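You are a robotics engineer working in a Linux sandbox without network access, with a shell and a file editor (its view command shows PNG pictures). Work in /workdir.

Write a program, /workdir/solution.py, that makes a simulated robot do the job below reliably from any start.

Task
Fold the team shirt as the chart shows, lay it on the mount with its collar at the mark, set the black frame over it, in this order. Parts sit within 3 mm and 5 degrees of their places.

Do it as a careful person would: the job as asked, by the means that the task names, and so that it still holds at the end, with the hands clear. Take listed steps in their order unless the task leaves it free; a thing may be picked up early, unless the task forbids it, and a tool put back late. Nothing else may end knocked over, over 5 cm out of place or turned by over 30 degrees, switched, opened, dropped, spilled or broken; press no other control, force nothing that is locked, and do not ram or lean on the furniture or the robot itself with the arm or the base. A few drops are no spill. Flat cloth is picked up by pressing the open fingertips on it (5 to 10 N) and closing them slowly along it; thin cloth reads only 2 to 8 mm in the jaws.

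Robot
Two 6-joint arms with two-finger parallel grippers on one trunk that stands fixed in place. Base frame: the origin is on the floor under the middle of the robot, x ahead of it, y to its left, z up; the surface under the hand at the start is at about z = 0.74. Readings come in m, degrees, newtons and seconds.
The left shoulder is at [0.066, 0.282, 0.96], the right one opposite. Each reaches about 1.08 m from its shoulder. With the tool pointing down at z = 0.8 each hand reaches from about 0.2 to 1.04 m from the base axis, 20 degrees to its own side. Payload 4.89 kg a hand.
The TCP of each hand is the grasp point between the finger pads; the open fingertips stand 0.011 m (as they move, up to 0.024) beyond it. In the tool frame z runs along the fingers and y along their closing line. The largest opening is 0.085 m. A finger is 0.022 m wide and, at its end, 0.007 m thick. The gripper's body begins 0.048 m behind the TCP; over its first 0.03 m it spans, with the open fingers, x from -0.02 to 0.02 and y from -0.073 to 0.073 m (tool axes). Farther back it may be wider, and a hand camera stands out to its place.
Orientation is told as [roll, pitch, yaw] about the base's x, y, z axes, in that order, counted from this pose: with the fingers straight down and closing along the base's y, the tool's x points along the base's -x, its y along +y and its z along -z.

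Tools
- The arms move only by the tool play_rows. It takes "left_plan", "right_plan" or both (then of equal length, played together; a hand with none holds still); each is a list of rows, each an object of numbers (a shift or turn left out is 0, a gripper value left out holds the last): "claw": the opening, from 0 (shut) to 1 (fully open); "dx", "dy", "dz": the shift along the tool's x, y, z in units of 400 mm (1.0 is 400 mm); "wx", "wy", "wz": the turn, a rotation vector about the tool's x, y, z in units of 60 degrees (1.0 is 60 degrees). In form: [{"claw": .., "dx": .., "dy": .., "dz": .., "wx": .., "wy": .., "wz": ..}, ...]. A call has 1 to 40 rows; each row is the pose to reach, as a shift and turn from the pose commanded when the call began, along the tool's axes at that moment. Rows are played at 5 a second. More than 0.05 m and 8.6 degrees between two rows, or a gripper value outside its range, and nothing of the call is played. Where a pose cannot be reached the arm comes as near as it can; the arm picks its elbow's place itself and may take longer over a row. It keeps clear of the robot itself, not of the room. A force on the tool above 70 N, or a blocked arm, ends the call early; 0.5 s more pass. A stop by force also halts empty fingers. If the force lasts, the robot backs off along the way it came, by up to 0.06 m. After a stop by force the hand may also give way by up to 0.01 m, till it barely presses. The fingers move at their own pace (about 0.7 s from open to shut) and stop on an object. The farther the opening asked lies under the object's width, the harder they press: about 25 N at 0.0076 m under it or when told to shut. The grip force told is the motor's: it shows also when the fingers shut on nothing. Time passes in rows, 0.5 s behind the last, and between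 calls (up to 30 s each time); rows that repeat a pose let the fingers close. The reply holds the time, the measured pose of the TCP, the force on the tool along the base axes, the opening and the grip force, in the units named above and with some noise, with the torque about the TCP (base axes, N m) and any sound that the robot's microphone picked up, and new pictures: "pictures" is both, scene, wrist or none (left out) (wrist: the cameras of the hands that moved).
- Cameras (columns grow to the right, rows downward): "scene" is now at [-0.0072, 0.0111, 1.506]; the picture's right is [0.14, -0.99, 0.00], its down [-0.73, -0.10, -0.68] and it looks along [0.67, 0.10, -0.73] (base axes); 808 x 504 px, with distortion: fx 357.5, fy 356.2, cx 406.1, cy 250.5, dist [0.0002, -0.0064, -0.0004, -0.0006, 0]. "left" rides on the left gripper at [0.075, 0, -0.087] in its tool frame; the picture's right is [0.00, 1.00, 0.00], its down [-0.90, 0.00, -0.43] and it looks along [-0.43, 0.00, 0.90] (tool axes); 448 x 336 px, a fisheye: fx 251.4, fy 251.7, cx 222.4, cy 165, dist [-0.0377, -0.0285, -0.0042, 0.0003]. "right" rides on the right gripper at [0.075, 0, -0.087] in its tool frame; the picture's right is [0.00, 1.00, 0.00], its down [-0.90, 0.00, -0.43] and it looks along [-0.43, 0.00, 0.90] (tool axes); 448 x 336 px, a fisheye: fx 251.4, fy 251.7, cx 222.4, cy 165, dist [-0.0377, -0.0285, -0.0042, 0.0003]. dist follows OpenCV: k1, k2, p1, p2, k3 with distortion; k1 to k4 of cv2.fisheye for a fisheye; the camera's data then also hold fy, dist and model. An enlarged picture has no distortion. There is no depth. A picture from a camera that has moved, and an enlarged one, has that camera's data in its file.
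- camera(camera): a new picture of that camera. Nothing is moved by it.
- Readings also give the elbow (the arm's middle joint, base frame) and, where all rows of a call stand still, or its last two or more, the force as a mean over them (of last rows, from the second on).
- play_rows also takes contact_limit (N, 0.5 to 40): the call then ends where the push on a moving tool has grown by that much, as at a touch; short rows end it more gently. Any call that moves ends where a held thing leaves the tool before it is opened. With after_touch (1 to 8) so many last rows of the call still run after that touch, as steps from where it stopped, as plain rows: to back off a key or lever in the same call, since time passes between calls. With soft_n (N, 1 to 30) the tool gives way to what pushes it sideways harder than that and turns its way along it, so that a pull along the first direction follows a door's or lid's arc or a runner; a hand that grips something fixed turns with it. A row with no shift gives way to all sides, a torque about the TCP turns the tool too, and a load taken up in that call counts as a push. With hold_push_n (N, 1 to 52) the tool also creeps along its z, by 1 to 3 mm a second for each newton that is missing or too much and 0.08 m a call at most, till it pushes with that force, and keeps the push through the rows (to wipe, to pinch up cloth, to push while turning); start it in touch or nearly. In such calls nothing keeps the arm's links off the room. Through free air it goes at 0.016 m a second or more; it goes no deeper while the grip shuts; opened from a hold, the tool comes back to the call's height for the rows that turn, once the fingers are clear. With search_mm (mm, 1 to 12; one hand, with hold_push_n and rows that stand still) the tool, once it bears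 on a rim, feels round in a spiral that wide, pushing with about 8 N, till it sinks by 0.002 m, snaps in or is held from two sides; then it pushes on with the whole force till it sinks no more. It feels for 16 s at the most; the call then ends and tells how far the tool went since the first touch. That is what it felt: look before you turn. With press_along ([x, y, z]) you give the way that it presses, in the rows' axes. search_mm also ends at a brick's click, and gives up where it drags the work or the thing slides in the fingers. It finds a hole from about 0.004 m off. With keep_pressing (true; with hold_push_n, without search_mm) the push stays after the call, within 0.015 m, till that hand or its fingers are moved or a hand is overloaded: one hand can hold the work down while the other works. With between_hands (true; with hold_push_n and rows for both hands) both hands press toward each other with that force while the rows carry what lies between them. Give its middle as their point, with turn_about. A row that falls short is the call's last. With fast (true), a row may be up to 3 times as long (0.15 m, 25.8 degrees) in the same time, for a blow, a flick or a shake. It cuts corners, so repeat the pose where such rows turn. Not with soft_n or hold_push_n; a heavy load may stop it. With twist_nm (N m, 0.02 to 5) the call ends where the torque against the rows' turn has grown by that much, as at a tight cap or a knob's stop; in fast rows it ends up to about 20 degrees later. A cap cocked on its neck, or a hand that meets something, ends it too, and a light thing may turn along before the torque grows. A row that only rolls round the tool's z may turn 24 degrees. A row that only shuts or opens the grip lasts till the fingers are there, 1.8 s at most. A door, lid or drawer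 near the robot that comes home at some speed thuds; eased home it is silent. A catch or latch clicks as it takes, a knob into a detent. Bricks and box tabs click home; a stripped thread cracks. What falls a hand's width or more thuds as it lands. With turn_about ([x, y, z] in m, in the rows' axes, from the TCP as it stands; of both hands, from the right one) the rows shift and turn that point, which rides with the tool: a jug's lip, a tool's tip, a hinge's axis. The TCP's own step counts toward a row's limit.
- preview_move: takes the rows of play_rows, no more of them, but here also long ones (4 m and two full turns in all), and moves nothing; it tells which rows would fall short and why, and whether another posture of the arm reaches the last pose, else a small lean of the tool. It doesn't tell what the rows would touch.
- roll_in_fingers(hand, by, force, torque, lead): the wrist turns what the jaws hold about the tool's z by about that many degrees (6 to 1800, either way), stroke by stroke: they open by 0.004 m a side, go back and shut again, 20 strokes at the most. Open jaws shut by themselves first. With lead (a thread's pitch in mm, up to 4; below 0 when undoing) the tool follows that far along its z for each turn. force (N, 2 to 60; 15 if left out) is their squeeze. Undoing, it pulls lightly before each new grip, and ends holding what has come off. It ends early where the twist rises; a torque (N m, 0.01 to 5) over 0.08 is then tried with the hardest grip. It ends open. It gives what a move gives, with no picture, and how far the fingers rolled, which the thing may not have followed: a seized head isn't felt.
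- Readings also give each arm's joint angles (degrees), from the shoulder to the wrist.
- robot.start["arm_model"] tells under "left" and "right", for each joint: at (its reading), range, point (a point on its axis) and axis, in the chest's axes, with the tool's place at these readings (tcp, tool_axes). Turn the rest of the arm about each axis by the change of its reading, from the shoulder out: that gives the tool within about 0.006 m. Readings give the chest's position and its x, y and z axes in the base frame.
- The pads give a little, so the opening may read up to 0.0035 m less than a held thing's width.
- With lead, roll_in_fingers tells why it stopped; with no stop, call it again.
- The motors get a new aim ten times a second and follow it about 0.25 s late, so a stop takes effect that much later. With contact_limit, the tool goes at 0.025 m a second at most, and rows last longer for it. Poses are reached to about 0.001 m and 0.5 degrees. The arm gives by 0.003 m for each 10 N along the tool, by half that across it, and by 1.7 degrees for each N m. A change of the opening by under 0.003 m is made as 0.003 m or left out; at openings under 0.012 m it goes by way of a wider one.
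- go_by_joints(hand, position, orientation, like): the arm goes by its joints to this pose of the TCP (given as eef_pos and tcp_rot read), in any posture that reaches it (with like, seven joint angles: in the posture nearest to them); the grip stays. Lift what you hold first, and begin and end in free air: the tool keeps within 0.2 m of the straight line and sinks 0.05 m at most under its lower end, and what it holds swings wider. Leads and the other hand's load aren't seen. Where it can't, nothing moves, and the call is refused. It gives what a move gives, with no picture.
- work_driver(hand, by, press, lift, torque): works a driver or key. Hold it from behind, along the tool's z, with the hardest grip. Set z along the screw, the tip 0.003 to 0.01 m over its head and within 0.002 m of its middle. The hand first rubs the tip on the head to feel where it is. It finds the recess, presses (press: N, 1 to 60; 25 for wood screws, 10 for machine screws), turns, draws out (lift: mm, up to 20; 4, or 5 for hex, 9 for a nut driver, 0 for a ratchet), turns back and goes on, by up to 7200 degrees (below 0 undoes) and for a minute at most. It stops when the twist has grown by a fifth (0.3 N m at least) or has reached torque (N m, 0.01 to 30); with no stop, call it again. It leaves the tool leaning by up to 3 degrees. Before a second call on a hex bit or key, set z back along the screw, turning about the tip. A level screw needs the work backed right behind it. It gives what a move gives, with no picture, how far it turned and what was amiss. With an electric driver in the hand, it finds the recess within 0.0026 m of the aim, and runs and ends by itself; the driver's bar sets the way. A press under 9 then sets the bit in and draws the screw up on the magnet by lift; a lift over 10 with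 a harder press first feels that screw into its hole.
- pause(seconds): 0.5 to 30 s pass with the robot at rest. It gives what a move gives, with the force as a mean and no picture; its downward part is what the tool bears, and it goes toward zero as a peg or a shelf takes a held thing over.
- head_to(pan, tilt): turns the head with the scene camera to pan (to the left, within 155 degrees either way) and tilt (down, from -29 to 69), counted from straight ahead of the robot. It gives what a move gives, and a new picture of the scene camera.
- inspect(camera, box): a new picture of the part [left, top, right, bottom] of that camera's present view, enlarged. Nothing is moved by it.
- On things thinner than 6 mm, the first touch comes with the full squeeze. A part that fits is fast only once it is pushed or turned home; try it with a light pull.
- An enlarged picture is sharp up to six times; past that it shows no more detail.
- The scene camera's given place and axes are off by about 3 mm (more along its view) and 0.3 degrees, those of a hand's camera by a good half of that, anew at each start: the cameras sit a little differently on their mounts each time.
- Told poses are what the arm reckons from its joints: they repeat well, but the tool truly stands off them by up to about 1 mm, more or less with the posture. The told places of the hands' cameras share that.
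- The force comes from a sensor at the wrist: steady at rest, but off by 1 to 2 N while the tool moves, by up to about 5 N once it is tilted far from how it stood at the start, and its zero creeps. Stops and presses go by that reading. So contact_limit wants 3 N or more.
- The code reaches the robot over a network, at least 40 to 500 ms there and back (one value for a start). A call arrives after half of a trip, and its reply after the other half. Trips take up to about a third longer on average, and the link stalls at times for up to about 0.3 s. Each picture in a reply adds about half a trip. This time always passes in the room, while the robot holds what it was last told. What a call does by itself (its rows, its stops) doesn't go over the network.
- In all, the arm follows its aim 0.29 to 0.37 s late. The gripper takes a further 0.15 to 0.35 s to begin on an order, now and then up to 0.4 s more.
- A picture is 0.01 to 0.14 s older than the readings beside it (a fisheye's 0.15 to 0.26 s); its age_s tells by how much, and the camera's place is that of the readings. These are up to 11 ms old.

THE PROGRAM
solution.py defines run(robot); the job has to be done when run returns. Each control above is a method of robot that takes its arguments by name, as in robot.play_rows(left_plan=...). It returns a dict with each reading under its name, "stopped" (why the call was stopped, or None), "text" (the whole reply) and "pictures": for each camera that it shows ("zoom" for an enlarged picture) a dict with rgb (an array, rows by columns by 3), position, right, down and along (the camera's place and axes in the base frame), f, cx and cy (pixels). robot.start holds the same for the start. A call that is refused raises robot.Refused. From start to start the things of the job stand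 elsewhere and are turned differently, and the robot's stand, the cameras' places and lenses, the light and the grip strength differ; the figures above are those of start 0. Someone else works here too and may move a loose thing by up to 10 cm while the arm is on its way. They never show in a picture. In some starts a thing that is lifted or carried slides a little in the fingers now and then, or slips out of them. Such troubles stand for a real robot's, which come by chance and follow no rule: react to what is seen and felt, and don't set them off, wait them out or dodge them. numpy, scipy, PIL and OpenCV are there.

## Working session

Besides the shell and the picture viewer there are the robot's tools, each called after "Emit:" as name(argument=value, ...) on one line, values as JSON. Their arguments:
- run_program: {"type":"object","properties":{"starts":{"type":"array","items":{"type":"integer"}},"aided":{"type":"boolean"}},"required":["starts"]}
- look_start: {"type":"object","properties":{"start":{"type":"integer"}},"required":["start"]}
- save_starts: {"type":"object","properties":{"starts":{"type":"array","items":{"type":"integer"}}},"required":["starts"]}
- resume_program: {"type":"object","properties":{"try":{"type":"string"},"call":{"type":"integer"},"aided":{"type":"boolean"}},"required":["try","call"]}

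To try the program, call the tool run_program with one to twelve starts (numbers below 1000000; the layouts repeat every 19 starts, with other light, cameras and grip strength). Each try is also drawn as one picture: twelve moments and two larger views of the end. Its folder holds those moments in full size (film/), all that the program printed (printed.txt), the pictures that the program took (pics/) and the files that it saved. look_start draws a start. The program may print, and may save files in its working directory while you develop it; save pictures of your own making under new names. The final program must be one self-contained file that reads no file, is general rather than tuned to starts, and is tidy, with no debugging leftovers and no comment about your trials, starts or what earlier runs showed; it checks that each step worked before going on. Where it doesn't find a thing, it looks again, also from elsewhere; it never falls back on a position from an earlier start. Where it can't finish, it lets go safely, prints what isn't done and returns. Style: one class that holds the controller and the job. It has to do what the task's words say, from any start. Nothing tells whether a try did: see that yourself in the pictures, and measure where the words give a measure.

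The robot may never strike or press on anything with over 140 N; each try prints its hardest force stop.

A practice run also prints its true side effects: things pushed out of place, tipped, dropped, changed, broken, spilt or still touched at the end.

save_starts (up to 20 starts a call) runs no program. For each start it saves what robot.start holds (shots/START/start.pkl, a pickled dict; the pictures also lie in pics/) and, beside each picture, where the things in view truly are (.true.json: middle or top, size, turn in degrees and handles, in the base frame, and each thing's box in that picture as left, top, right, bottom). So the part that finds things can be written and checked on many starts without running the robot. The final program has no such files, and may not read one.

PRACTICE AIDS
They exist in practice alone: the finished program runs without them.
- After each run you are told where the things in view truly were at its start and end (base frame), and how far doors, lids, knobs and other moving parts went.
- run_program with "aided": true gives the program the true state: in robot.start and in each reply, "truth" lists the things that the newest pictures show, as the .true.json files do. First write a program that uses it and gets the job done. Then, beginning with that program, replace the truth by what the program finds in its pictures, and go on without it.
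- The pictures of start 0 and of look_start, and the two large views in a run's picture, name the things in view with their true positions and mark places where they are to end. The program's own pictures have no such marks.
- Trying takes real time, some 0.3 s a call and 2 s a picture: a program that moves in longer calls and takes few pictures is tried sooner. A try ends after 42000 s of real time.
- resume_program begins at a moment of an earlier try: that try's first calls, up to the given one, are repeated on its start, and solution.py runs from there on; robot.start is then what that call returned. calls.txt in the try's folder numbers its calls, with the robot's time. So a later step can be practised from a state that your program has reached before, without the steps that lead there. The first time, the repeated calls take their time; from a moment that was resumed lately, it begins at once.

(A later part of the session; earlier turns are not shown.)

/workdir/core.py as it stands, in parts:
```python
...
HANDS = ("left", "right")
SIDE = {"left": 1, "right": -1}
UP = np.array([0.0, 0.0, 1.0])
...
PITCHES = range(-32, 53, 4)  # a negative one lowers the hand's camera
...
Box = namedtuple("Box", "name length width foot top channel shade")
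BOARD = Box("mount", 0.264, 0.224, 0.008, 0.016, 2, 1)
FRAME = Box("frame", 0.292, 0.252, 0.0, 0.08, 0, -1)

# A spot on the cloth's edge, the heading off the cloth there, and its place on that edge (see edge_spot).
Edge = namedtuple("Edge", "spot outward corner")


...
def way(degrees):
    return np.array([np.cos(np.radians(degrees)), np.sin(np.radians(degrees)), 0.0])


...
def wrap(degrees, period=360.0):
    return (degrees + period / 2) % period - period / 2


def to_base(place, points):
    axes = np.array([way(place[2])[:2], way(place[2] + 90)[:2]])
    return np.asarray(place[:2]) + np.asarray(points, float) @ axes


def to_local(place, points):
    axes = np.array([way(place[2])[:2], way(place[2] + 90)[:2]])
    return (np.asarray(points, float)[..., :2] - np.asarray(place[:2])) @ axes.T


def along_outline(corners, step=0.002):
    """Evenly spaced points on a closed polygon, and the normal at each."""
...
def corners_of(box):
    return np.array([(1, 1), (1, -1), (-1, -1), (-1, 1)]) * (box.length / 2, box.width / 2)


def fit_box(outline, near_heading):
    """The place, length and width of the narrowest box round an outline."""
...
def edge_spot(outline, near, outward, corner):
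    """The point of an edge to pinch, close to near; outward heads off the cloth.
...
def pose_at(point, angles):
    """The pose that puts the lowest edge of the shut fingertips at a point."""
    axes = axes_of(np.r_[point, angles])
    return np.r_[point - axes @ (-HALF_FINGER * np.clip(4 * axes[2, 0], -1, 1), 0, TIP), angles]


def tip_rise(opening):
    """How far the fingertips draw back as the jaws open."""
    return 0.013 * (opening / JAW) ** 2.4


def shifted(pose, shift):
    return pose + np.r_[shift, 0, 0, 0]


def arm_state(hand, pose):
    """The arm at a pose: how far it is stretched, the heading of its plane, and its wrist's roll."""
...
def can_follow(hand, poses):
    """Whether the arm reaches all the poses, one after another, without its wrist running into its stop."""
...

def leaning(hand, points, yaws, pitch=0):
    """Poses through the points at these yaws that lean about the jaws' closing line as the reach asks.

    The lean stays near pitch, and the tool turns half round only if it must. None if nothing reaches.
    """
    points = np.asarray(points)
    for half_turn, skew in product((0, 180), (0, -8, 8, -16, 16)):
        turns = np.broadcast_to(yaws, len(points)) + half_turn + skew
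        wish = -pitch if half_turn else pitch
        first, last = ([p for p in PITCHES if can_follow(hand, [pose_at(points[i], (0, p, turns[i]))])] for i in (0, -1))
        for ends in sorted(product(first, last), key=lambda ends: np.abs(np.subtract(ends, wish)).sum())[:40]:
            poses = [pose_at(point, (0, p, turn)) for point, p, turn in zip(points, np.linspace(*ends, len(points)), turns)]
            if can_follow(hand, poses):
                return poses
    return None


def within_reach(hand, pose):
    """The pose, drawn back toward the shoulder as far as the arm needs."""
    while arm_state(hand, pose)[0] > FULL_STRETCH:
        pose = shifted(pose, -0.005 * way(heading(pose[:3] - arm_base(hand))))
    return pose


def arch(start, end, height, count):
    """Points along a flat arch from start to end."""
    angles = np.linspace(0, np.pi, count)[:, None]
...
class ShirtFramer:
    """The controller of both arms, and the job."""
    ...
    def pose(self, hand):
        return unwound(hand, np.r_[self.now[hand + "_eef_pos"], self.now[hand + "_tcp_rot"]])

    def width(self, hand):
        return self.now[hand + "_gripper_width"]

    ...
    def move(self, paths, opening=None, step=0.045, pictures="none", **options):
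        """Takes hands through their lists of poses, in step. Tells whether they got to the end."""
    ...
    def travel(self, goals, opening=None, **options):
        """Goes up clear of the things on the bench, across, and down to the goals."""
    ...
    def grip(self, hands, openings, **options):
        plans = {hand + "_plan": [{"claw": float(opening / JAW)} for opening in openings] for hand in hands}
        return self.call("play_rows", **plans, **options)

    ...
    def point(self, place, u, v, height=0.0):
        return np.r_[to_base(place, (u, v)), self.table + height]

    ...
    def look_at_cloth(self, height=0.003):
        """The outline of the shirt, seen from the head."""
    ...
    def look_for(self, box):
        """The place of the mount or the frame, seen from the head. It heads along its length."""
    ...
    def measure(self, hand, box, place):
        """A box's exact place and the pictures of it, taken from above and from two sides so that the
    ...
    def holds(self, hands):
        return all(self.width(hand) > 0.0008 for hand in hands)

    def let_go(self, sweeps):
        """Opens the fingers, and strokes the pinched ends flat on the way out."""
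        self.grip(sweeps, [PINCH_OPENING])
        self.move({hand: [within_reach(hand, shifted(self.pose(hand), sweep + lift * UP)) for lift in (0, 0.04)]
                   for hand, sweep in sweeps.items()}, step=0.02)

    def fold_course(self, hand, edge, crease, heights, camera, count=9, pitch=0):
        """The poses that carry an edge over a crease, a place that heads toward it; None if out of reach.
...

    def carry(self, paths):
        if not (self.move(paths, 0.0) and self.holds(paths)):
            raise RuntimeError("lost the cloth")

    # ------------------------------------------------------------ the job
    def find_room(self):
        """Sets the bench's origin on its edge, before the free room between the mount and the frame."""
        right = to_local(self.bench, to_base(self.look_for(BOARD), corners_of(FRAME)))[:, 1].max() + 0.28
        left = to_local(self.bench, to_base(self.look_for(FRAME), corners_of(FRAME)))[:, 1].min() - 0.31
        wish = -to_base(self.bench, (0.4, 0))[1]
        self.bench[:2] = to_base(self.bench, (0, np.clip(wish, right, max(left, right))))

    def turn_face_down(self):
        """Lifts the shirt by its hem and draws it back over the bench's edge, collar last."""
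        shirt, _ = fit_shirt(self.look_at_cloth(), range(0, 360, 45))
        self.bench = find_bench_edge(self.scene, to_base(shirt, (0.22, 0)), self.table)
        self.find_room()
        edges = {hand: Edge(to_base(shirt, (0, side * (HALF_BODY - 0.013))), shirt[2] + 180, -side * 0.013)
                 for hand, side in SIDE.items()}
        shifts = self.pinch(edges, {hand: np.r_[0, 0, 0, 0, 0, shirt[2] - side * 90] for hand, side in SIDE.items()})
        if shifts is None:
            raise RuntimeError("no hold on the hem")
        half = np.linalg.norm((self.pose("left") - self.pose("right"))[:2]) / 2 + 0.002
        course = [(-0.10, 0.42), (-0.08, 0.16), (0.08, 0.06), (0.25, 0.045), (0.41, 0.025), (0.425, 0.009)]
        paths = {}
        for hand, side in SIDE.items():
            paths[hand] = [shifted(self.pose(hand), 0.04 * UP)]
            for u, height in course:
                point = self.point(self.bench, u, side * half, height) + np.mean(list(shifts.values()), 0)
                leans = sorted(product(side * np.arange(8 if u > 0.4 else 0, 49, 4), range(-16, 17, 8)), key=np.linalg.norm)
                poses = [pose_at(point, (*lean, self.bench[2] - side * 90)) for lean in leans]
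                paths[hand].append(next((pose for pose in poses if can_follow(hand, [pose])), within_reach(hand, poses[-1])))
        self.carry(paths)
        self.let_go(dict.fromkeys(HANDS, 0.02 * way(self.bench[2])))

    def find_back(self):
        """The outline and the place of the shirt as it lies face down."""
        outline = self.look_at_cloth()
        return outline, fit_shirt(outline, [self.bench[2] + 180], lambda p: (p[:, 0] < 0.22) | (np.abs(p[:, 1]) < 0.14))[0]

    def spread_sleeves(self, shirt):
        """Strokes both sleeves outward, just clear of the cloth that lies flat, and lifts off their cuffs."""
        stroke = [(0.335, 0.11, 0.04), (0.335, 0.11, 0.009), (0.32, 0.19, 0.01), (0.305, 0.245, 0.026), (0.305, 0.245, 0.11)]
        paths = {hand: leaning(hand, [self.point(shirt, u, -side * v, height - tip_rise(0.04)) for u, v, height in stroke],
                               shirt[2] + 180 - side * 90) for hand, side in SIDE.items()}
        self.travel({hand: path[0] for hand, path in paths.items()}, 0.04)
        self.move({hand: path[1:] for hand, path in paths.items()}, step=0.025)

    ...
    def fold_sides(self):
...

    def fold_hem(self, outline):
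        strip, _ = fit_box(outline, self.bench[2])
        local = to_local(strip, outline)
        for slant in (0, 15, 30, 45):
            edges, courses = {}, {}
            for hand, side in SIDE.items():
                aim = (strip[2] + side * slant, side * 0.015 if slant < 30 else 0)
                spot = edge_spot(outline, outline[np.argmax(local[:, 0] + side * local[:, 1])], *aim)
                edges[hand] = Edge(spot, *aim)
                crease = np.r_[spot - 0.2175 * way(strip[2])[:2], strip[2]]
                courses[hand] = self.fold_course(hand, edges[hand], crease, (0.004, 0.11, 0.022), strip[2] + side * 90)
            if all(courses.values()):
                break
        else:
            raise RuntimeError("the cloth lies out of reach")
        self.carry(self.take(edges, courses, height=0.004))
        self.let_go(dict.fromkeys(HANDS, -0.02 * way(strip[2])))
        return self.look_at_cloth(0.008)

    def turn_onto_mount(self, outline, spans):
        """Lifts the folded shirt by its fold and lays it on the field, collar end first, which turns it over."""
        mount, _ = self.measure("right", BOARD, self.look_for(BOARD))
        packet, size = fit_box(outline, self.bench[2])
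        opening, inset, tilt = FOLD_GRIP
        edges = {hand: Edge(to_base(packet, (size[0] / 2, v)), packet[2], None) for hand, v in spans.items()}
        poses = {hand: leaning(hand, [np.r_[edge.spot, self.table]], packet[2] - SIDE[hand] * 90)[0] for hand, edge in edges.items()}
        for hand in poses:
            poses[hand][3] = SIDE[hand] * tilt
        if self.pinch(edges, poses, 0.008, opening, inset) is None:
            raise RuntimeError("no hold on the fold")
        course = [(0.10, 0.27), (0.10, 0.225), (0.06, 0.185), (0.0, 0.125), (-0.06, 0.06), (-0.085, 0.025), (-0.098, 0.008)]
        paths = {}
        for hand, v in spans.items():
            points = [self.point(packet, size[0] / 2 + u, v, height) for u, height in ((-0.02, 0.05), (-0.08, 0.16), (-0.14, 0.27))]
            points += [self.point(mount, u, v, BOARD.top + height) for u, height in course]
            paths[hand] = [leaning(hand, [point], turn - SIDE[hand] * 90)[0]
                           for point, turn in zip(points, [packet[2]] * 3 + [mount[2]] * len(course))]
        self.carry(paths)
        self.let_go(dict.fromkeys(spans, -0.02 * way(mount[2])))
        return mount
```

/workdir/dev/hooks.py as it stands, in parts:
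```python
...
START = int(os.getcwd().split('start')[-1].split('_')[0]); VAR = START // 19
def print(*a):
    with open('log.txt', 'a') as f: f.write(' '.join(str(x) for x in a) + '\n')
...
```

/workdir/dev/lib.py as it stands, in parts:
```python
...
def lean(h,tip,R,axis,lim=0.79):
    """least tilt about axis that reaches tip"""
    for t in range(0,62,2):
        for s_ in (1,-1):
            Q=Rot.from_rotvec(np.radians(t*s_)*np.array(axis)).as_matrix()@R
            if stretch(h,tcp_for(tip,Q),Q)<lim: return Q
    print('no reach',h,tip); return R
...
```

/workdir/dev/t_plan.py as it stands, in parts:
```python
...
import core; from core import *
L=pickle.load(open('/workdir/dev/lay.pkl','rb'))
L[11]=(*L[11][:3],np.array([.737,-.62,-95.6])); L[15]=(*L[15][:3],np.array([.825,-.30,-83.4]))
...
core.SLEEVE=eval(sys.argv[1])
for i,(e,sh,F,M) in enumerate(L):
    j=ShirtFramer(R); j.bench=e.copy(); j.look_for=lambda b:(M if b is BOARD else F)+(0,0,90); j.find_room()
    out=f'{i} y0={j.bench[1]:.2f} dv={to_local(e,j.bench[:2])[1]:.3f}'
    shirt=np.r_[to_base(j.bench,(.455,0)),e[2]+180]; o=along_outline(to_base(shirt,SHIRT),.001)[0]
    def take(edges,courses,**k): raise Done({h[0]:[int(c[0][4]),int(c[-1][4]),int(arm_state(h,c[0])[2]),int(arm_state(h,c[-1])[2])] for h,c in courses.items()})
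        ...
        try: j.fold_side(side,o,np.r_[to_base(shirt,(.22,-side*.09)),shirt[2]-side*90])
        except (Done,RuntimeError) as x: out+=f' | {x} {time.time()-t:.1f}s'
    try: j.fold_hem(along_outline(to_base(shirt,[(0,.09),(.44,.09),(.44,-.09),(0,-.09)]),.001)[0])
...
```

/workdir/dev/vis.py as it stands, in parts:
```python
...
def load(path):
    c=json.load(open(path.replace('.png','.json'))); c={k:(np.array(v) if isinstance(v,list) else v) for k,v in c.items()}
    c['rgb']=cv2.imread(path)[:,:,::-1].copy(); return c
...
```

```bash
cd /workdir && sed -i 's/to_base(j.bench,(.455,0))/to_base(j.bench,(.455-float(sys.argv[2]),0))/; s/^for i,(e,sh,F,M) in enumerate(L):/for i,(e,sh,F,M) in enumerate(L):\n    if len(sys.argv)>3 and i not in eval(sys.argv[3]): continue/; s/ {time.time()-t:.1f}s//' dev/t_plan.py && for d in .03 .06 .09; do echo d=$d; python3 dev/t_plan.py "(59,.013,-16)" $d "(1,4,8,11,12,14,15,18)"; done
```

```text
d=.03
1 y0=-0.05 dv=0.021 | {l: [-8,-24,8,16],r: [-16,-16,16,-86]} | {r: [0,0,-7,-16],l: [-16,-16,-18,85]} | {l: [-32,0,-73,-59],r: [0,0,76,66]}
4 y0=0.06 dv=-0.052 | {l: [0,0,8,16],r: [-16,-16,18,-85]} | {r: [-8,-20,-8,-16],l: [-16,-16,-15,88]} | {l: [0,0,-76,-64],r: [-28,0,73,59]}
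8 y0=0.08 dv=-0.047 | {l: [0,0,6,14],r: [-16,-16,16,-88]} | {r: [-8,-24,-10,-18],l: [-16,-16,-17,85]} | {l: [0,0,-78,-68],r: [-28,0,71,55]}
11 y0=-0.19 dv=0.008 | {r: [-24,-8,-18,-11],l: [-16,-16,78,-24]} | {r: [0,-4,0,-7],l: [-32,-16,-15,91]} | the cloth lies out of reach
12 y0=-0.03 dv=0.001 | {l: [-12,-28,11,18],r: [-16,-16,24,-79]} | {r: [-12,-24,-4,-12],l: [-16,-16,-16,89]} | {l: [-28,0,-61,-46],r: [52,0,-98,-113]}
14 y0=0.01 dv=-0.051 | {l: [0,-4,11,19],r: [-16,-16,22,-81]} | {r: [-8,-20,-5,-13],l: [-16,-16,-13,91]} | {l: [0,0,-73,-60],r: [-28,0,77,64]}
15 y0=0.08 dv=-0.052 | {l: [0,-12,6,14],r: [-16,-16,21,-83]} | {l: [48,20,-158,-161],r: [-16,-16,-68,32]} | {l: [-12,0,-65,-84],r: [52,0,-138,-111]}
18 y0=-0.10 dv=-0.007 | {l: [-4,-24,16,23],r: [-16,-16,25,-75]} | {r: [0,-4,-1,-9],l: [-16,-16,-11,95]} | {l: [-28,0,-74,-55],r: [0,0,83,78]}
d=.06
1 y0=-0.05 dv=0.021 | {l: [0,-16,9,17],r: [-16,-16,15,-88]} | {r: [0,0,-8,-16],l: [-16,-16,-17,86]} | {l: [-20,0,-80,-65],r: [0,0,76,64]}
4 y0=0.06 dv=-0.052 | {l: [0,0,8,17],r: [-16,-16,17,-87]} | {r: [0,-12,-8,-17],l: [-16,-16,-13,89]} | {l: [0,0,-75,-63],r: [-16,0,79,65]}
8 y0=0.08 dv=-0.047 | {l: [0,0,6,15],r: [-16,-16,15,-89]} | {r: [0,-16,-11,-19],l: [-16,-16,-15,86]} | {l: [0,0,-78,-67],r: [-16,0,77,62]}
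11 y0=-0.19 dv=0.008 | {r: [-16,0,-19,-11],l: [-16,-16,79,-23]} | {r: [0,0,0,-7],l: [-28,-16,-14,92]} | {l: [52,0,152,98],r: [0,0,55,112]}
12 y0=-0.03 dv=0.001 | {l: [-4,-20,12,19],r: [-16,-16,22,-79]} | {r: [-8,-16,-4,-12],l: [-16,-16,-15,90]} | {l: [-28,0,-78,-61],r: [-24,0,77,65]}
14 y0=0.01 dv=-0.051 | {l: [0,0,11,20],r: [-16,-16,20,-82]} | {r: [0,-12,-5,-13],l: [-16,-16,-11,93]} | {l: [0,0,-72,-59],r: [-12,0,82,71]}
15 y0=0.08 dv=-0.052 | {l: [0,-4,7,15],r: [-16,-16,20,-84]} | {r: [-24,-32,0,-7],l: [-16,-16,-18,85]} | {l: [0,0,-77,-68],r: [48,0,-117,-128]}
18 y0=-0.10 dv=-0.007 | {l: [0,-16,16,24],r: [-16,-16,23,-76]} | {r: [0,0,-1,-9],l: [-16,-16,-9,97]} | {l: [-12,0,-71,-54],r: [0,0,83,77]}
d=.09
1 y0=-0.05 dv=0.021 | {l: [0,-8,9,17],r: [-16,-16,13,-90]} | {r: [0,0,-8,-17],l: [-16,-16,-16,88]} | {l: [0,0,-75,-64],r: [0,0,75,63]}
4 y0=0.06 dv=-0.052 | {l: [0,0,8,17],r: [-16,-16,16,-88]} | {r: [0,-4,-9,-17],l: [-16,-16,-11,91]} | {l: [0,0,-75,-61],r: [0,0,75,64]}
8 y0=0.08 dv=-0.047 | {l: [0,0,6,15],r: [-16,-16,13,-91]} | {r: [0,-8,-11,-19],l: [-16,-16,-14,88]} | {l: [0,0,-77,-65],r: [0,0,73,61]}
11 y0=-0.19 dv=0.008 | {r: [-8,0,-19,-11],l: [-16,-16,80,-22]} | {r: [0,0,0,-7],l: [-20,-16,-13,94]} | {l: [44,0,134,115],r: [0,0,70,96]}
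12 y0=-0.03 dv=0.001 | {l: [0,-12,12,20],r: [-16,-16,21,-81]} | {r: [0,-8,-4,-12],l: [-16,-16,-13,92]} | {l: [-12,0,-75,-60],r: [-8,0,82,72]}
14 y0=0.01 dv=-0.051 | {l: [0,0,12,20],r: [-16,-16,19,-83]} | {r: [0,-4,-5,-14],l: [-16,-16,-10,95]} | {l: [0,0,-72,-57],r: [0,0,79,70]}
15 y0=0.08 dv=-0.052 | {l: [0,0,7,15],r: [-16,-16,18,-86]} | {r: [-12,-28,-9,-16],l: [-16,-16,-16,86]} | {l: [0,0,-77,-66],r: [-32,0,63,50]}
18 y0=-0.10 dv=-0.007 | {l: [0,-8,16,25],r: [-16,-16,22,-77]} | {r: [0,0,-1,-9],l: [-16,-16,-8,99]} | {l: [0,0,-68,-52],r: [0,0,83,77]}
```

```bash
cd /workdir && python3 - <<'E'
s=open('core.py').read()
a=s.index('def leaning('); b=s.index('def within_reach(')
s=s[:a]+'''def leaning(hand, points, yaws, pitch=0):
    """Poses through the points at these yaws that lean about the jaws' closing line as the reach asks.

    The lean stays near pitch, and the tool turns half round only if it must. None if nothing reaches.
    """
    for half_turn, skew in product((0, 180), (0, -8, 8)):
        turns = np.broadcast_to(yaws, len(points)) + half_turn + skew
        wish = -pitch if half_turn else pitch
        first, last = ([p for p in PITCHES if can_follow(hand, [pose_at(points[i], (0, p, turns[i]))])] for i in (0, -1))
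        for ends in sorted(product(first, last), key=lambda ends: np.abs(np.subtract(ends, wish)).sum())[:40]:
            poses = [pose_at(point, (0, p, turn)) for point, p, turn in zip(points, np.linspace(*ends, len(points)), turns)]
            if can_follow(hand, poses):
                return poses
    return None


def holding(hand, points, yaws):
    """Poses through the points at these yaws, all with the same lean, the least that reaches; or None."""
    for pitch, half_turn in product(sorted(PITCHES, key=abs)[:-3], (0, 180)):
        poses = [pose_at(point, (0, pitch, yaw + half_turn)) for point, yaw in zip(points, yaws)]
        if can_follow(hand, poses):
            return poses
    return None


'''+s[b:]
s=s.replace('''    def carry(self, paths):
        if not (self.move(paths, 0.0) and self.holds(paths)):
            raise RuntimeError("lost the cloth")
''','''    def carry(self, paths, **options):
        if not (self.move(paths, 0.0, **options) and self.holds(paths)):
            raise RuntimeError("the hands lost their hold")

    def slide(self, spots, place, goal, height, force):
        """Presses open fingertips on spots of a thing, and draws it from its place to a goal."""
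        stations = [place + (goal - place) * share for share in (0, 1)]
        paths = {hand: holding(hand, [self.point(at, *spot, height - tip_rise(0.08)) for at in stations],
                               [at[2] for at in stations]) for hand, spot in spots.items()}
        self.travel({hand: shifted(path[0], 0.03 * UP) for hand, path in paths.items()}, 0.08)
        for hand in spots:
            self.move({hand: [shifted(paths[hand][0], -height * UP)]}, step=0.01, contact_limit=3)
        self.move({hand: [self.pose(hand), self.pose(hand) + path[1] - path[0]] for hand, path in paths.items()},
                  step=0.012, hold_push_n=force)
        self.move({hand: [within_reach(hand, shifted(self.pose(hand), 0.06 * UP))] for hand in spots})
''')
s=s.replace('''        course = [(-0.10, 0.42), (-0.08, 0.16), (0.08, 0.06), (0.25, 0.045), (0.41, 0.025), (0.425, 0.009)]
''','''        end = 0.425 - np.clip(self.bench[0] - 0.49, 0, 0.06)
        course = [(-0.10, 0.42), (-0.08, 0.16), (0.08, 0.06), (0.25, 0.045), (end - 0.015, 0.025), (end, 0.009)]
''').replace("8 if u > 0.4 else 0","8 if u > 0.3 else 0")
s=s.replace("poses[hand][3] = SIDE[hand] * tilt","poses[hand][3] = -SIDE[hand] * tilt")
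a=s.index('    def fold_hem('); b=s.index('    def turn_onto_mount(')
s=s[:a]+'''    def plan_hem_fold(self, outline, slants):
        """The hem's corners and the courses that take them to the collar; None if out of reach."""
        strip, _ = fit_box(outline, self.bench[2])
        local = to_local(strip, outline)
        for slant in slants:
            edges, courses = {}, {}
            for hand, side in SIDE.items():
                aim = (strip[2] + side * slant, side * 0.015 if slant < 30 else 0)
                spot = edge_spot(outline, outline[np.argmax(local[:, 0] + side * local[:, 1])], *aim)
                edges[hand] = Edge(spot, *aim)
                crease = np.r_[spot - 0.2175 * way(strip[2])[:2], strip[2]]
                courses[hand] = self.fold_course(hand, edges[hand], crease, (0.004, 0.11, 0.022), strip[2] + side * 90)
            if all(course and course[0][4] <= 0 for course in courses.values()):
                return edges, courses
        return None

    def fold_hem(self, outline):
        plan = self.plan_hem_fold(outline, (0, 15))
        if plan is None:
            strip, _ = fit_box(outline, self.bench[2])
            across = np.clip(-to_base(strip, (0.22, 0))[1], -0.14, 0.14)
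            far, near = HANDS if across < 0 else HANDS[::-1]
            self.slide({far: (0.12, 0), near: (-0.1, 0)}, strip, np.r_[to_base(strip, (0, across)), strip[2]], 0.01, 5)
            plan = self.plan_hem_fold(self.look_at_cloth(), (0, 15, 30, 45))
        if plan is None:
            raise RuntimeError("the hem lies out of reach")
        self.carry(self.take(*plan, height=0.004))
        self.let_go(dict.fromkeys(HANDS, -0.02 * way(self.bench[2])))
        return self.look_at_cloth(0.008)

    def frame_courses(self, stations):
        """Both hands' poses on the frame's short walls as it passes the stations (x, y, heading, lift)."""
        return {hand: holding(hand, [self.point(at, -side * (FRAME.length - WALL) / 2, side * 0.07, GRIP_HEIGHT + at[3])
                                     for at in stations], [at[2] + 90 for at in stations]) for hand, side in SIDE.items()}

    def bring_mount_in_reach(self):
        """Slides the mount toward the middle if one hand could not set the frame over it. Gives how far."""
        mount = self.look_for(BOARD)
        for across in np.arange(0, 0.25, 0.04):
            goal = np.r_[to_base(mount, (0, across)), mount[2]]
            if all(self.frame_courses([np.r_[to_base(goal, (0.01, -0.01)), goal[2], CARRY_LIFT]]).values()):
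                break
        if across:
            self.slide({"right": (0, 0)}, mount, goal, BOARD.top, 20)
        return (goal - mount)[:2]

'''+s[b:]
s+='''
    def locate(self, hand, box):
        """A box's exact place and the pictures that gave it."""
        for _ in range(3):
            place, pictures = self.measure(hand, box, self.look_for(box))
            if place is not None:
                return place, pictures
        raise RuntimeError(f"the {box.name} is not where the head sees it")

    def clasp(self, poses):
        """Shuts hands on the frame's walls at these poses. Tells whether all of them hold a wall."""
        self.travel({hand: within_reach(hand, shifted(pose, 0.04 * UP)) for hand, pose in poses.items()}, 0.045)
        if self.move({hand: [pose] for hand, pose in poses.items()}, step=0.015, contact_limit=6):
            self.grip(poses, [0.0, 0.0])
            if all(abs(self.width(hand) - WALL) < 0.005 for hand in poses):
                return True
        self.unclasp(poses)
        return False

    def unclasp(self, hands):
        self.grip(hands, [0.045, 0.045])
        self.move({hand: [within_reach(hand, shifted(self.pose(hand), 0.05 * UP))] for hand in hands})

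    def drag_frame(self, hand, frame, shift, lift=0.0):
        """Draws the frame along by the wall that lies ahead, so that it doesn't turn."""
        half = corners_of(FRAME)[0] - WALL / 2
        ahead = to_local((0, 0, frame[2]), shift) / half
        wall = np.argmax(np.abs(ahead))
        spot = np.clip(ahead / abs(ahead[wall]), -0.7, 0.7)
        spot[wall] = np.sign(ahead[wall])
        start = self.point(frame, *spot * half, GRIP_HEIGHT + lift)
        poses = holding(hand, [start, start + np.r_[shift, 0]], [wrap(frame[2] + 90 * (1 - wall), 180)] * 2)
        if poses and self.clasp({hand: poses[0]}):
            self.move({hand: poses[1:]}, step=0.025)
            self.unclasp([hand])

    def set_frame(self):
        frame, _ = self.locate("left", FRAME)
        mount = self.look_for(BOARD)
        across = max(-self.bench[1], to_local(self.bench, mount)[1] + 0.37)
        self.drag_frame("left", frame, to_base(self.bench, (0.19, across)) - frame[:2])
        mount, _ = self.locate("right", BOARD)
        frame, _ = self.locate("right", FRAME)
        frame[2] = mount[2] - 60 + wrap(frame[2] - mount[2] + 60, 180)
        turned = np.r_[frame[:2], mount[2], CARRY_LIFT]
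        stations = [np.r_[frame, 0], *np.linspace(np.r_[frame, CARRY_LIFT], turned, 16),
                    np.r_[mount, CARRY_LIFT], np.r_[mount, BOARD.top + 0.006], np.r_[mount, BOARD.foot - 0.004]]
        courses = self.frame_courses(stations)
        if not all(courses.values()) or not self.clasp({hand: course[0] for hand, course in courses.items()}):
            raise RuntimeError("no hold on the frame")
        self.carry({hand: course[1:-2] for hand, course in courses.items()}, step=0.025)
        self.carry({hand: course[-2:-1] for hand, course in courses.items()}, step=0.015)
        self.move({hand: course[-1:] for hand, course in courses.items()}, step=0.004, contact_limit=8)
        self.unclasp(HANDS)
        return mount
'''
s=s.replace('''FRAME = Box("frame", 0.292, 0.252, 0.0, 0.08, 0, -1)
''','''FRAME = Box("frame", 0.292, 0.252, 0.0, 0.08, 0, -1)
WALL = 0.012
GRIP_HEIGHT = 0.067  # of the fingertips on the frame's wall, just over its glass
CARRY_LIFT = 0.065
''')
s=s.replace('''mount, _ = self.measure("right", BOARD, self.look_for(BOARD))''','''mount, _ = self.locate("right", BOARD)''')
open('core.py','w').write(s)
E
cat > dev/t_plan2.py <<'E'
import sys,pickle,time; sys.path.insert(0,'/workdir')
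import core; from core import *
L=pickle.load(open('/workdir/dev/lay.pkl','rb'))
L[11]=(*L[11][:3],np.array([.737,-.62,-95.6])); L[15]=(*L[15][:3],np.array([.825,-.30,-83.4]))
class R: start={}
class Done(Exception): pass
for i,(e,sh,F,M) in enumerate(L):
    j=ShirtFramer(R); j.bench=e.copy(); P={BOARD:M+(0,0,90),FRAME:F+(0,0,90)}; j.look_for=lambda b:P[b].copy(); j.find_room(); j.locate=lambda h,b:(P[b].copy(),None)
    d=np.clip(j.bench[0]-.49,0,.06); out=f'{i} y0={j.bench[1]:.2f} d={d:.2f}'
    shirt=np.r_[to_base(j.bench,(.455-d,0)),e[2]+180]
    o=along_outline(to_base(shirt,[(0,.09),(.44,.09),(.44,-.09),(0,-.09)]),.001)[0]
    def take(edges,courses,**k): raise Done({h[0]:[int(c[0][4]),round(wrap(edges[h].outward-e[2]))] for h,c in courses.items()})
    j.take=take
    def slide(spots,pl,goal,*a):
        global out; out+=f' slide {np.round((goal-pl)[:2],2)}'; j.look_at_cloth=lambda *a:o+(goal-pl)[:2]
    j.slide=slide
    try: j.fold_hem(o)
    except (Done,RuntimeError) as x: out+=f' | {x}'
    P[BOARD][:2]+=j.bring_mount_in_reach()
    def clasp(poses):
        global out; out+=' | '+str({h[0]:[round(p[4]),round(p[5])] for h,p in poses.items()}); return True
    j.clasp=clasp; j.unclasp=lambda h:0; j.move=lambda *a,**k:True; j.holds=lambda h:True
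    df=j.drag_frame
    def drag(h,f,s): df(h,f,s); P[FRAME][:2]+=s
    j.drag_frame=drag
    try: j.set_frame()
    except RuntimeError as x: out+=f' | {x}'
    print(out.replace("'","").replace(', ',','))
E
python3 dev/t_plan2.py
```

```text
0 y0=0.02 d=0.00 | {l: [-4,0],r: [0,0]} | {l: [0,18]} | {l: [0,18],r: [0,18]}
1 y0=-0.05 d=0.02 | {l: [-32,15],r: [0,-15]} | {l: [0,11]} | {l: [-24,191],r: [0,11]}
2 y0=-0.07 d=0.01 | {l: [-28,0],r: [0,0]} | {l: [0,4]} | {l: [-24,274],r: [0,94]}
3 y0=0.01 d=0.00 | {l: [0,0],r: [0,0]} | {l: [0,-7]} | {l: [0,83],r: [0,83]}
4 y0=0.06 d=0.00 | {l: [0,15],r: [-32,-15]} | {l: [0,10]} | {l: [0,100],r: [0,100]}
5 y0=0.05 d=0.00 | {l: [-4,0],r: [-28,0]} | {l: [0,39]} | {l: [0,-51],r: [0,-51]}
6 y0=0.01 d=0.00 | {l: [0,0],r: [-4,0]} | {l: [0,3]} | {l: [0,3],r: [0,3]}
7 y0=0.06 d=0.00 | {l: [0,0],r: [-24,0]} | {l: [0,-28]} | {l: [0,62],r: [0,62]}
8 y0=0.08 d=0.00 | {l: [0,15],r: [-32,-15]} | {l: [0,5]} | {l: [0,95],r: [0,95]}
9 y0=0.01 d=0.00 | {l: [-24,0],r: [-8,0]} | {l: [0,34]} | {l: [0,34],r: [0,34]}
10 y0=0.03 d=0.00 | {l: [0,0],r: [-32,0]} | {l: [0,1]} | {l: [0,91],r: [0,91]}
11 y0=-0.19 d=0.06 slide [0.01 0.14] | {l: [-32,30],r: [-4,-30]} slide [0.01 0.12] | {l: [0,-16]} | no hold on the frame
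12 y0=-0.03 d=0.06 | {l: [-28,0],r: [-24,0]} | {l: [0,40]} | no hold on the frame
13 y0=-0.13 d=0.00 | {l: [-8,0],r: [0,0]} | {l: [0,-26]} | {l: [28,-26],r: [0,-26]}
14 y0=0.01 d=0.02 | {l: [0,0],r: [-32,0]} | {l: [0,-17]} | {l: [12,-17],r: [0,-17]}
15 y0=0.08 d=0.06 slide [ 0.01 -0.12] | {l: [-20,15],r: [-28,-15]} slide [-0.03  0.24] | {l: [0,20]} | no hold on the frame
16 y0=-0.02 d=0.00 | {l: [-20,0],r: [0,0]} | {l: [0,29]} | {l: [-8,209],r: [0,29]}
17 y0=0.02 d=0.00 | {l: [-24,0],r: [0,0]} | {l: [0,11]} | {l: [-4,281],r: [0,101]}
18 y0=-0.10 d=0.02 | {l: [-32,0],r: [0,0]} | {l: [0,-14]} | no hold on the frame
```

```bash
cd /workdir && python3 - <<'E'
s=open('core.py').read()
a=s.index('    def frame_courses('); b=s.index('    def turn_onto_mount(')
s=s[:a]+'''    def frame_courses(self, stations):
        """The poses of both hands on opposite walls of the frame as it passes the stations
        (x, y, heading, lift), with the grips that need the least lean. None if out of reach."""
        end, flank = corners_of(FRAME)[0] - WALL / 2
        choices = []
        for u, v, turn in ((-end, 0.06, 90), (-end, 0.085, 90), (-0.105, flank, 0), (-0.05, flank, 0)):
            courses = {hand: holding(hand, [self.point(at, side * u, side * v, GRIP_HEIGHT + at[3]) for at in stations],
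                                     [at[2] + turn for at in stations]) for hand, side in SIDE.items()}
            if all(courses.values()):
                choices.append(courses)
        return min(choices, key=lambda courses: sum(course[0][4] ** 2 for course in courses.values()), default=None)

    def bring_mount_in_reach(self):
        """Slides the mount toward the middle if one hand could not set the frame over it. Gives how far."""
        mount = self.look_for(BOARD)
        for across in np.arange(0, 0.25, 0.03):
            goal = np.r_[to_base(mount, (0, across)), mount[2]]
            if self.frame_courses([np.r_[to_base(goal, (0.015, -0.015)), goal[2], CARRY_LIFT]]):
                break
        if across:
            self.slide({"right": (0, 0)}, mount, goal, BOARD.top, 20)
        return (goal - mount)[:2]

'''+s[b:]
s=s.replace('''        turned = np.r_[frame[:2], mount[2], CARRY_LIFT]
        stations = [np.r_[frame, 0], *np.linspace(np.r_[frame, CARRY_LIFT], turned, 16),
                    np.r_[mount, CARRY_LIFT], np.r_[mount, BOARD.top + 0.006], np.r_[mount, BOARD.foot - 0.004]]
''','''        stations = [np.r_[frame, 0], *np.linspace(np.r_[frame, CARRY_LIFT], np.r_[mount, CARRY_LIFT], 22),
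                    np.r_[mount, BOARD.top + 0.006], np.r_[mount, BOARD.foot - 0.004]]
''').replace("if not all(courses.values()) or not self.clasp","if not courses or not self.clasp")
s=s.replace('''        across = max(-self.bench[1], to_local(self.bench, mount)[1] + 0.37)
''','''        across = max(-to_base(self.bench, (0.19, 0))[1] - 0.05, to_local(self.bench, mount)[1] + 0.37)
''')
open('core.py','w').write(s)
E
time python3 dev/t_plan2.py
```

```text
0 y0=0.02 d=0.00 | {l: [-4,0],r: [0,0]} | {l: [0,18]} | {l: [0,18],r: [0,18]}
1 y0=-0.05 d=0.02 | {l: [-32,15],r: [0,-15]} | {l: [0,11]} | {l: [-20,191],r: [0,11]}
2 y0=-0.07 d=0.01 | {l: [-28,0],r: [0,0]} | {l: [0,4]} | {l: [-20,274],r: [0,94]}
3 y0=0.01 d=0.00 | {l: [0,0],r: [0,0]} | {l: [0,-7]} | {l: [0,83],r: [0,83]}
4 y0=0.06 d=0.00 | {l: [0,15],r: [-32,-15]} | {l: [0,10]} | {l: [0,100],r: [0,100]}
5 y0=0.05 d=0.00 | {l: [-4,0],r: [-28,0]} | {l: [0,39]} | {l: [0,-51],r: [0,-51]}
6 y0=0.01 d=0.00 | {l: [0,0],r: [-4,0]} | {l: [0,3]} | {l: [0,3],r: [0,3]}
7 y0=0.06 d=0.00 | {l: [0,0],r: [-24,0]} | {l: [0,-28]} | {l: [0,62],r: [0,62]}
8 y0=0.08 d=0.00 | {l: [0,15],r: [-32,-15]} | {l: [0,5]} | {l: [0,95],r: [0,95]}
9 y0=0.01 d=0.00 | {l: [-24,0],r: [-8,0]} | {l: [0,34]} | {l: [0,34],r: [0,34]}
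10 y0=0.03 d=0.00 | {l: [0,0],r: [-32,0]} | {l: [0,1]} | {l: [0,91],r: [0,91]}
11 y0=-0.19 d=0.06 slide [0.01 0.14] | {l: [-32,30],r: [-4,-30]} slide [0.01 0.12] | {l: [-4,-16]} | no hold on the frame
12 y0=-0.03 d=0.06 | {l: [-28,0],r: [-24,0]} | no hold on the frame
13 y0=-0.13 d=0.00 | {l: [-8,0],r: [0,0]} | {l: [0,-26]} | {l: [28,-26],r: [0,-26]}
14 y0=0.01 d=0.02 | {l: [0,0],r: [-32,0]} | {l: [0,-17]} | {l: [-4,-107],r: [0,-107]}
15 y0=0.08 d=0.06 slide [ 0.01 -0.12] | {l: [-20,15],r: [-28,-15]} | {l: [0,20]} | {l: [0,-70],r: [0,-70]}
16 y0=-0.02 d=0.00 | {l: [-20,0],r: [0,0]} | {l: [0,29]} | {l: [0,-61],r: [0,-61]}
17 y0=0.02 d=0.00 | {l: [-24,0],r: [0,0]} | {l: [0,11]} | {l: [0,101],r: [0,101]}
18 y0=-0.10 d=0.02 | {l: [-32,0],r: [0,0]} | {l: [0,-14]} | no hold on the frame
real	0m3.154s
user	0m3.260s
sys	0m0.092s
```

```bash
cd /workdir && cat > /tmp/t.py <<'E'
import sys; sys.path.insert(0,'/workdir')
from core import *
for name,m in (('18',(.74,-.5,2)),('12',(.81,-.43,3)),('11',(.75,-.5,-5.6)),('11b',(.75,-.47,-5.6))):
  for u,v,t in ((-.14,.085,90),(-.105,.12,0)):
    print(name,t,[(p+h,*np.round(np.array(arm_state('left',pose_at(np.r_[to_base(m,(u,v)),.872],(0,p,m[2]+t+h))))[[0,2]],3).tolist()) for p,h in ((24,0),(32,0),(40,0),(48,0),(-24,180),(-32,180))])
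E
python3 /tmp/t.py
```

```text
18 90 [(24, 0.819, 140.4), (32, 0.792, 141.046), (40, 0.768, 142.483), (48, 0.75, 144.885), (156, 0.819, -39.6), (148, 0.792, -38.954)]
18 0 [(24, 0.958, 42.142), (32, 0.982, 38.777), (40, 1.006, 34.896), (48, 1.03, 30.485), (156, 0.958, -137.858), (148, 0.982, -141.223)]
12 90 [(24, 0.808, 135.369), (32, 0.782, 135.87), (40, 0.759, 137.181), (48, 0.741, 139.517), (156, 0.808, -44.631), (148, 0.782, -44.13)]
12 0 [(24, 0.954, 37.798), (32, 0.98, 34.625), (40, 1.006, 31.002), (48, 1.032, 26.939), (156, 0.954, -142.202), (148, 0.98, -145.375)]
11 90 [(24, 0.825, 130.427), (32, 0.8, 130.782), (40, 0.779, 131.938), (48, 0.762, 134.134), (156, 0.825, -49.573), (148, 0.8, -49.218)]
11 0 [(24, 0.976, 33.722), (32, 1.005, 30.798), (40, 1.033, 27.481), (48, 1.06, 23.791), (156, 0.976, -146.278), (148, 1.005, -149.202)]
11b 90 [(24, 0.802, 128.995), (32, 0.777, 129.238), (40, 0.756, 130.268), (48, 0.739, 132.331), (156, 0.802, -51.005), (148, 0.777, -50.762)]
11b 0 [(24, 0.954, 32.517), (32, 0.983, 29.647), (40, 1.012, 26.407), (48, 1.039, 22.821), (156, 0.954, -147.483), (148, 0.983, -150.353)]
```

```bash
cd /workdir && python3 - <<'E'
s=open('core.py').read()
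a=s.index('    def set_frame(')
s=s[:a]+'''    def plan_carry(self, frame, goal, rest):
        """Both hands' courses that lift the frame, carry it to a goal and set it down at the height rest."""
        frame = np.r_[frame[:2], goal[2] - 60 + wrap(frame[2] - goal[2] + 60, 180)]
        return self.frame_courses([np.r_[frame, 0], *np.linspace(np.r_[frame, CARRY_LIFT], np.r_[goal, CARRY_LIFT], 22),
                                   np.r_[goal, rest + 0.014], np.r_[goal, rest - 0.004]])

    def carry_frame(self, courses):
        if not courses or not self.clasp({hand: course[0] for hand, course in courses.items()}):
            raise RuntimeError("no hold on the frame")
        self.carry({hand: course[1:-2] for hand, course in courses.items()}, step=0.025)
        self.carry({hand: course[-2:-1] for hand, course in courses.items()}, step=0.015)
        self.move({hand: course[-1:] for hand, course in courses.items()}, step=0.004, contact_limit=8)
        self.unclasp(HANDS)

    def set_frame(self):
        frame, _ = self.locate("left", FRAME)
        across = max(0.02 - to_base(self.bench, (0.19, 0))[1], to_local(self.bench, self.look_for(BOARD))[1] + 0.37)
        self.drag_frame("left", frame, to_base(self.bench, (0.19, across)) - frame[:2])
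        mount, _ = self.locate("right", BOARD)
        frame, _ = self.locate("right", FRAME)
        if not self.plan_carry(frame, mount, BOARD.foot):
            self.carry_frame(self.plan_carry(frame, np.r_[frame[:2], mount[2]], 0.0))
            frame, _ = self.locate("right", FRAME)
        self.carry_frame(self.plan_carry(frame, mount, BOARD.foot))
        return mount
'''
open('core.py','w').write(s)
t=open('dev/t_plan2.py').read()
t=t.replace("    j.drag_frame=drag\n","    j.drag_frame=drag; cf=j.carry_frame\n    def carry(c): cf(c); P[FRAME][2]=P[BOARD][2]\n    j.carry_frame=carry\n")
open('dev/t_plan2.py','w').write(t)
E
python3 dev/t_plan2.py | sed -n '2,3p;12,19p'
cat > dev/x2.py <<'E'
def dev(robot):
    global SLEEVE, FOLD_GRIP
    SLEEVE = [(59, .013, -16), (13, 0, 0), (-31, -.013, 0)][VAR % 3]
    FOLD_GRIP = [(.036, .015, 0), (.046, .02, 0), (.036, .015, 8)][START % 3]
    two = START % 19 in (4, 5, 7, 8, 10)
    print('variant', SLEEVE, FOLD_GRIP, two)
    j = ShirtFramer(robot)
    j.turn_face_down()
    j.spread_sleeves(j.find_back()[1])
    o = j.fold_hem(j.fold_sides())
    moved = j.bring_mount_in_reach()
    m = j.turn_onto_mount(o, {'left': .068, 'right': -.068} if two else {'right': 0})
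    print('mount', m)
    j.look_at_cloth(.022)
    print('mount', j.set_frame())
    j.look_at_cloth(.022)
E
./mk x2; python3 - <<'E'
for s in (57,68,62,69,76,79,80,72+19,95,96,102,113): print(s,'L',s%19,'sleeve',s//19%3,'grip',s%3)
E
python3 dev/fake.py 57 | cut -c1-110 | tail -12
```

```text
1 y0=-0.05 d=0.02 | {l: [-32,15],r: [0,-15]} | {l: [0,11]} | {l: [-20,191],r: [0,11]}
2 y0=-0.07 d=0.01 | {l: [-28,0],r: [0,0]} | {l: [0,4]} | {l: [-20,274],r: [0,94]}
11 y0=-0.19 d=0.06 slide [0.01 0.14] | {l: [-32,30],r: [-4,-30]} slide [0.01 0.12] | {l: [0,-16]} | {l: [0,-16],r: [-8,-16]} | {l: [-32,264],r: [-8,84]}
12 y0=-0.03 d=0.06 | {l: [-28,0],r: [-24,0]} | {l: [0,40]} | {l: [-12,-50],r: [-12,-50]} | {l: [-32,3],r: [0,3]}
13 y0=-0.13 d=0.00 | {l: [-8,0],r: [0,0]} | {l: [0,-26]} | {l: [24,-26],r: [0,-26]}
14 y0=0.01 d=0.02 | {l: [0,0],r: [-32,0]} | {l: [0,-17]} | {l: [-4,-107],r: [0,-107]}
15 y0=0.08 d=0.06 slide [ 0.01 -0.12] | {l: [-20,15],r: [-28,-15]} | {l: [0,20]} | {l: [0,-70],r: [0,-70]}
16 y0=-0.02 d=0.00 | {l: [-20,0],r: [0,0]} | {l: [0,29]} | {l: [0,-61],r: [0,-61]}
17 y0=0.02 d=0.00 | {l: [-24,0],r: [0,0]} | {l: [0,11]} | {l: [0,101],r: [0,101]}
18 y0=-0.10 d=0.02 | {l: [-32,0],r: [0,0]} | {l: [0,-14]} | {l: [0,-14],r: [0,-14]} | {l: [-28,272],r: [0,92]}
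57 L 0 sleeve 0 grip 0
68 L 11 sleeve 0 grip 2
62 L 5 sleeve 0 grip 2
69 L 12 sleeve 0 grip 0
76 L 0 sleeve 1 grip 1
79 L 3 sleeve 1 grip 1
80 L 4 sleeve 1 grip 2
91 L 15 sleeve 1 grip 1
95 L 0 sleeve 2 grip 2
96 L 1 sleeve 2 grip 0
102 L 7 sleeve 2 grip 0
113 L 18 sleeve 2 grip 2
    try: dev(robot)
         ~~~^^^^^^^
  File "/workdir/solution.py", line 829, in dev
    o = j.fold_hem(j.fold_sides())
                   ~~~~~~~~~~~~^^
  File "/workdir/solution.py", line 642, in fold_sides
    self.fold_side(1, outline, np.r_[to_base(shirt, (0.22, -FOLDED[1] / 2)), shirt[2] - 90])
    ~~~~~~~~~~~~~~^^^^^^^^^^^^^^^^^^^^^^^^^^^^^^^^^^^^^^^^^^^^^^^^^^^^^^^^^^^^^^^^^^^^^^^^^^
  File "/workdir/solution.py", line 634, in fold_side
    raise RuntimeError("the cloth lies out of reach")
RuntimeError: the cloth lies out of reach
```

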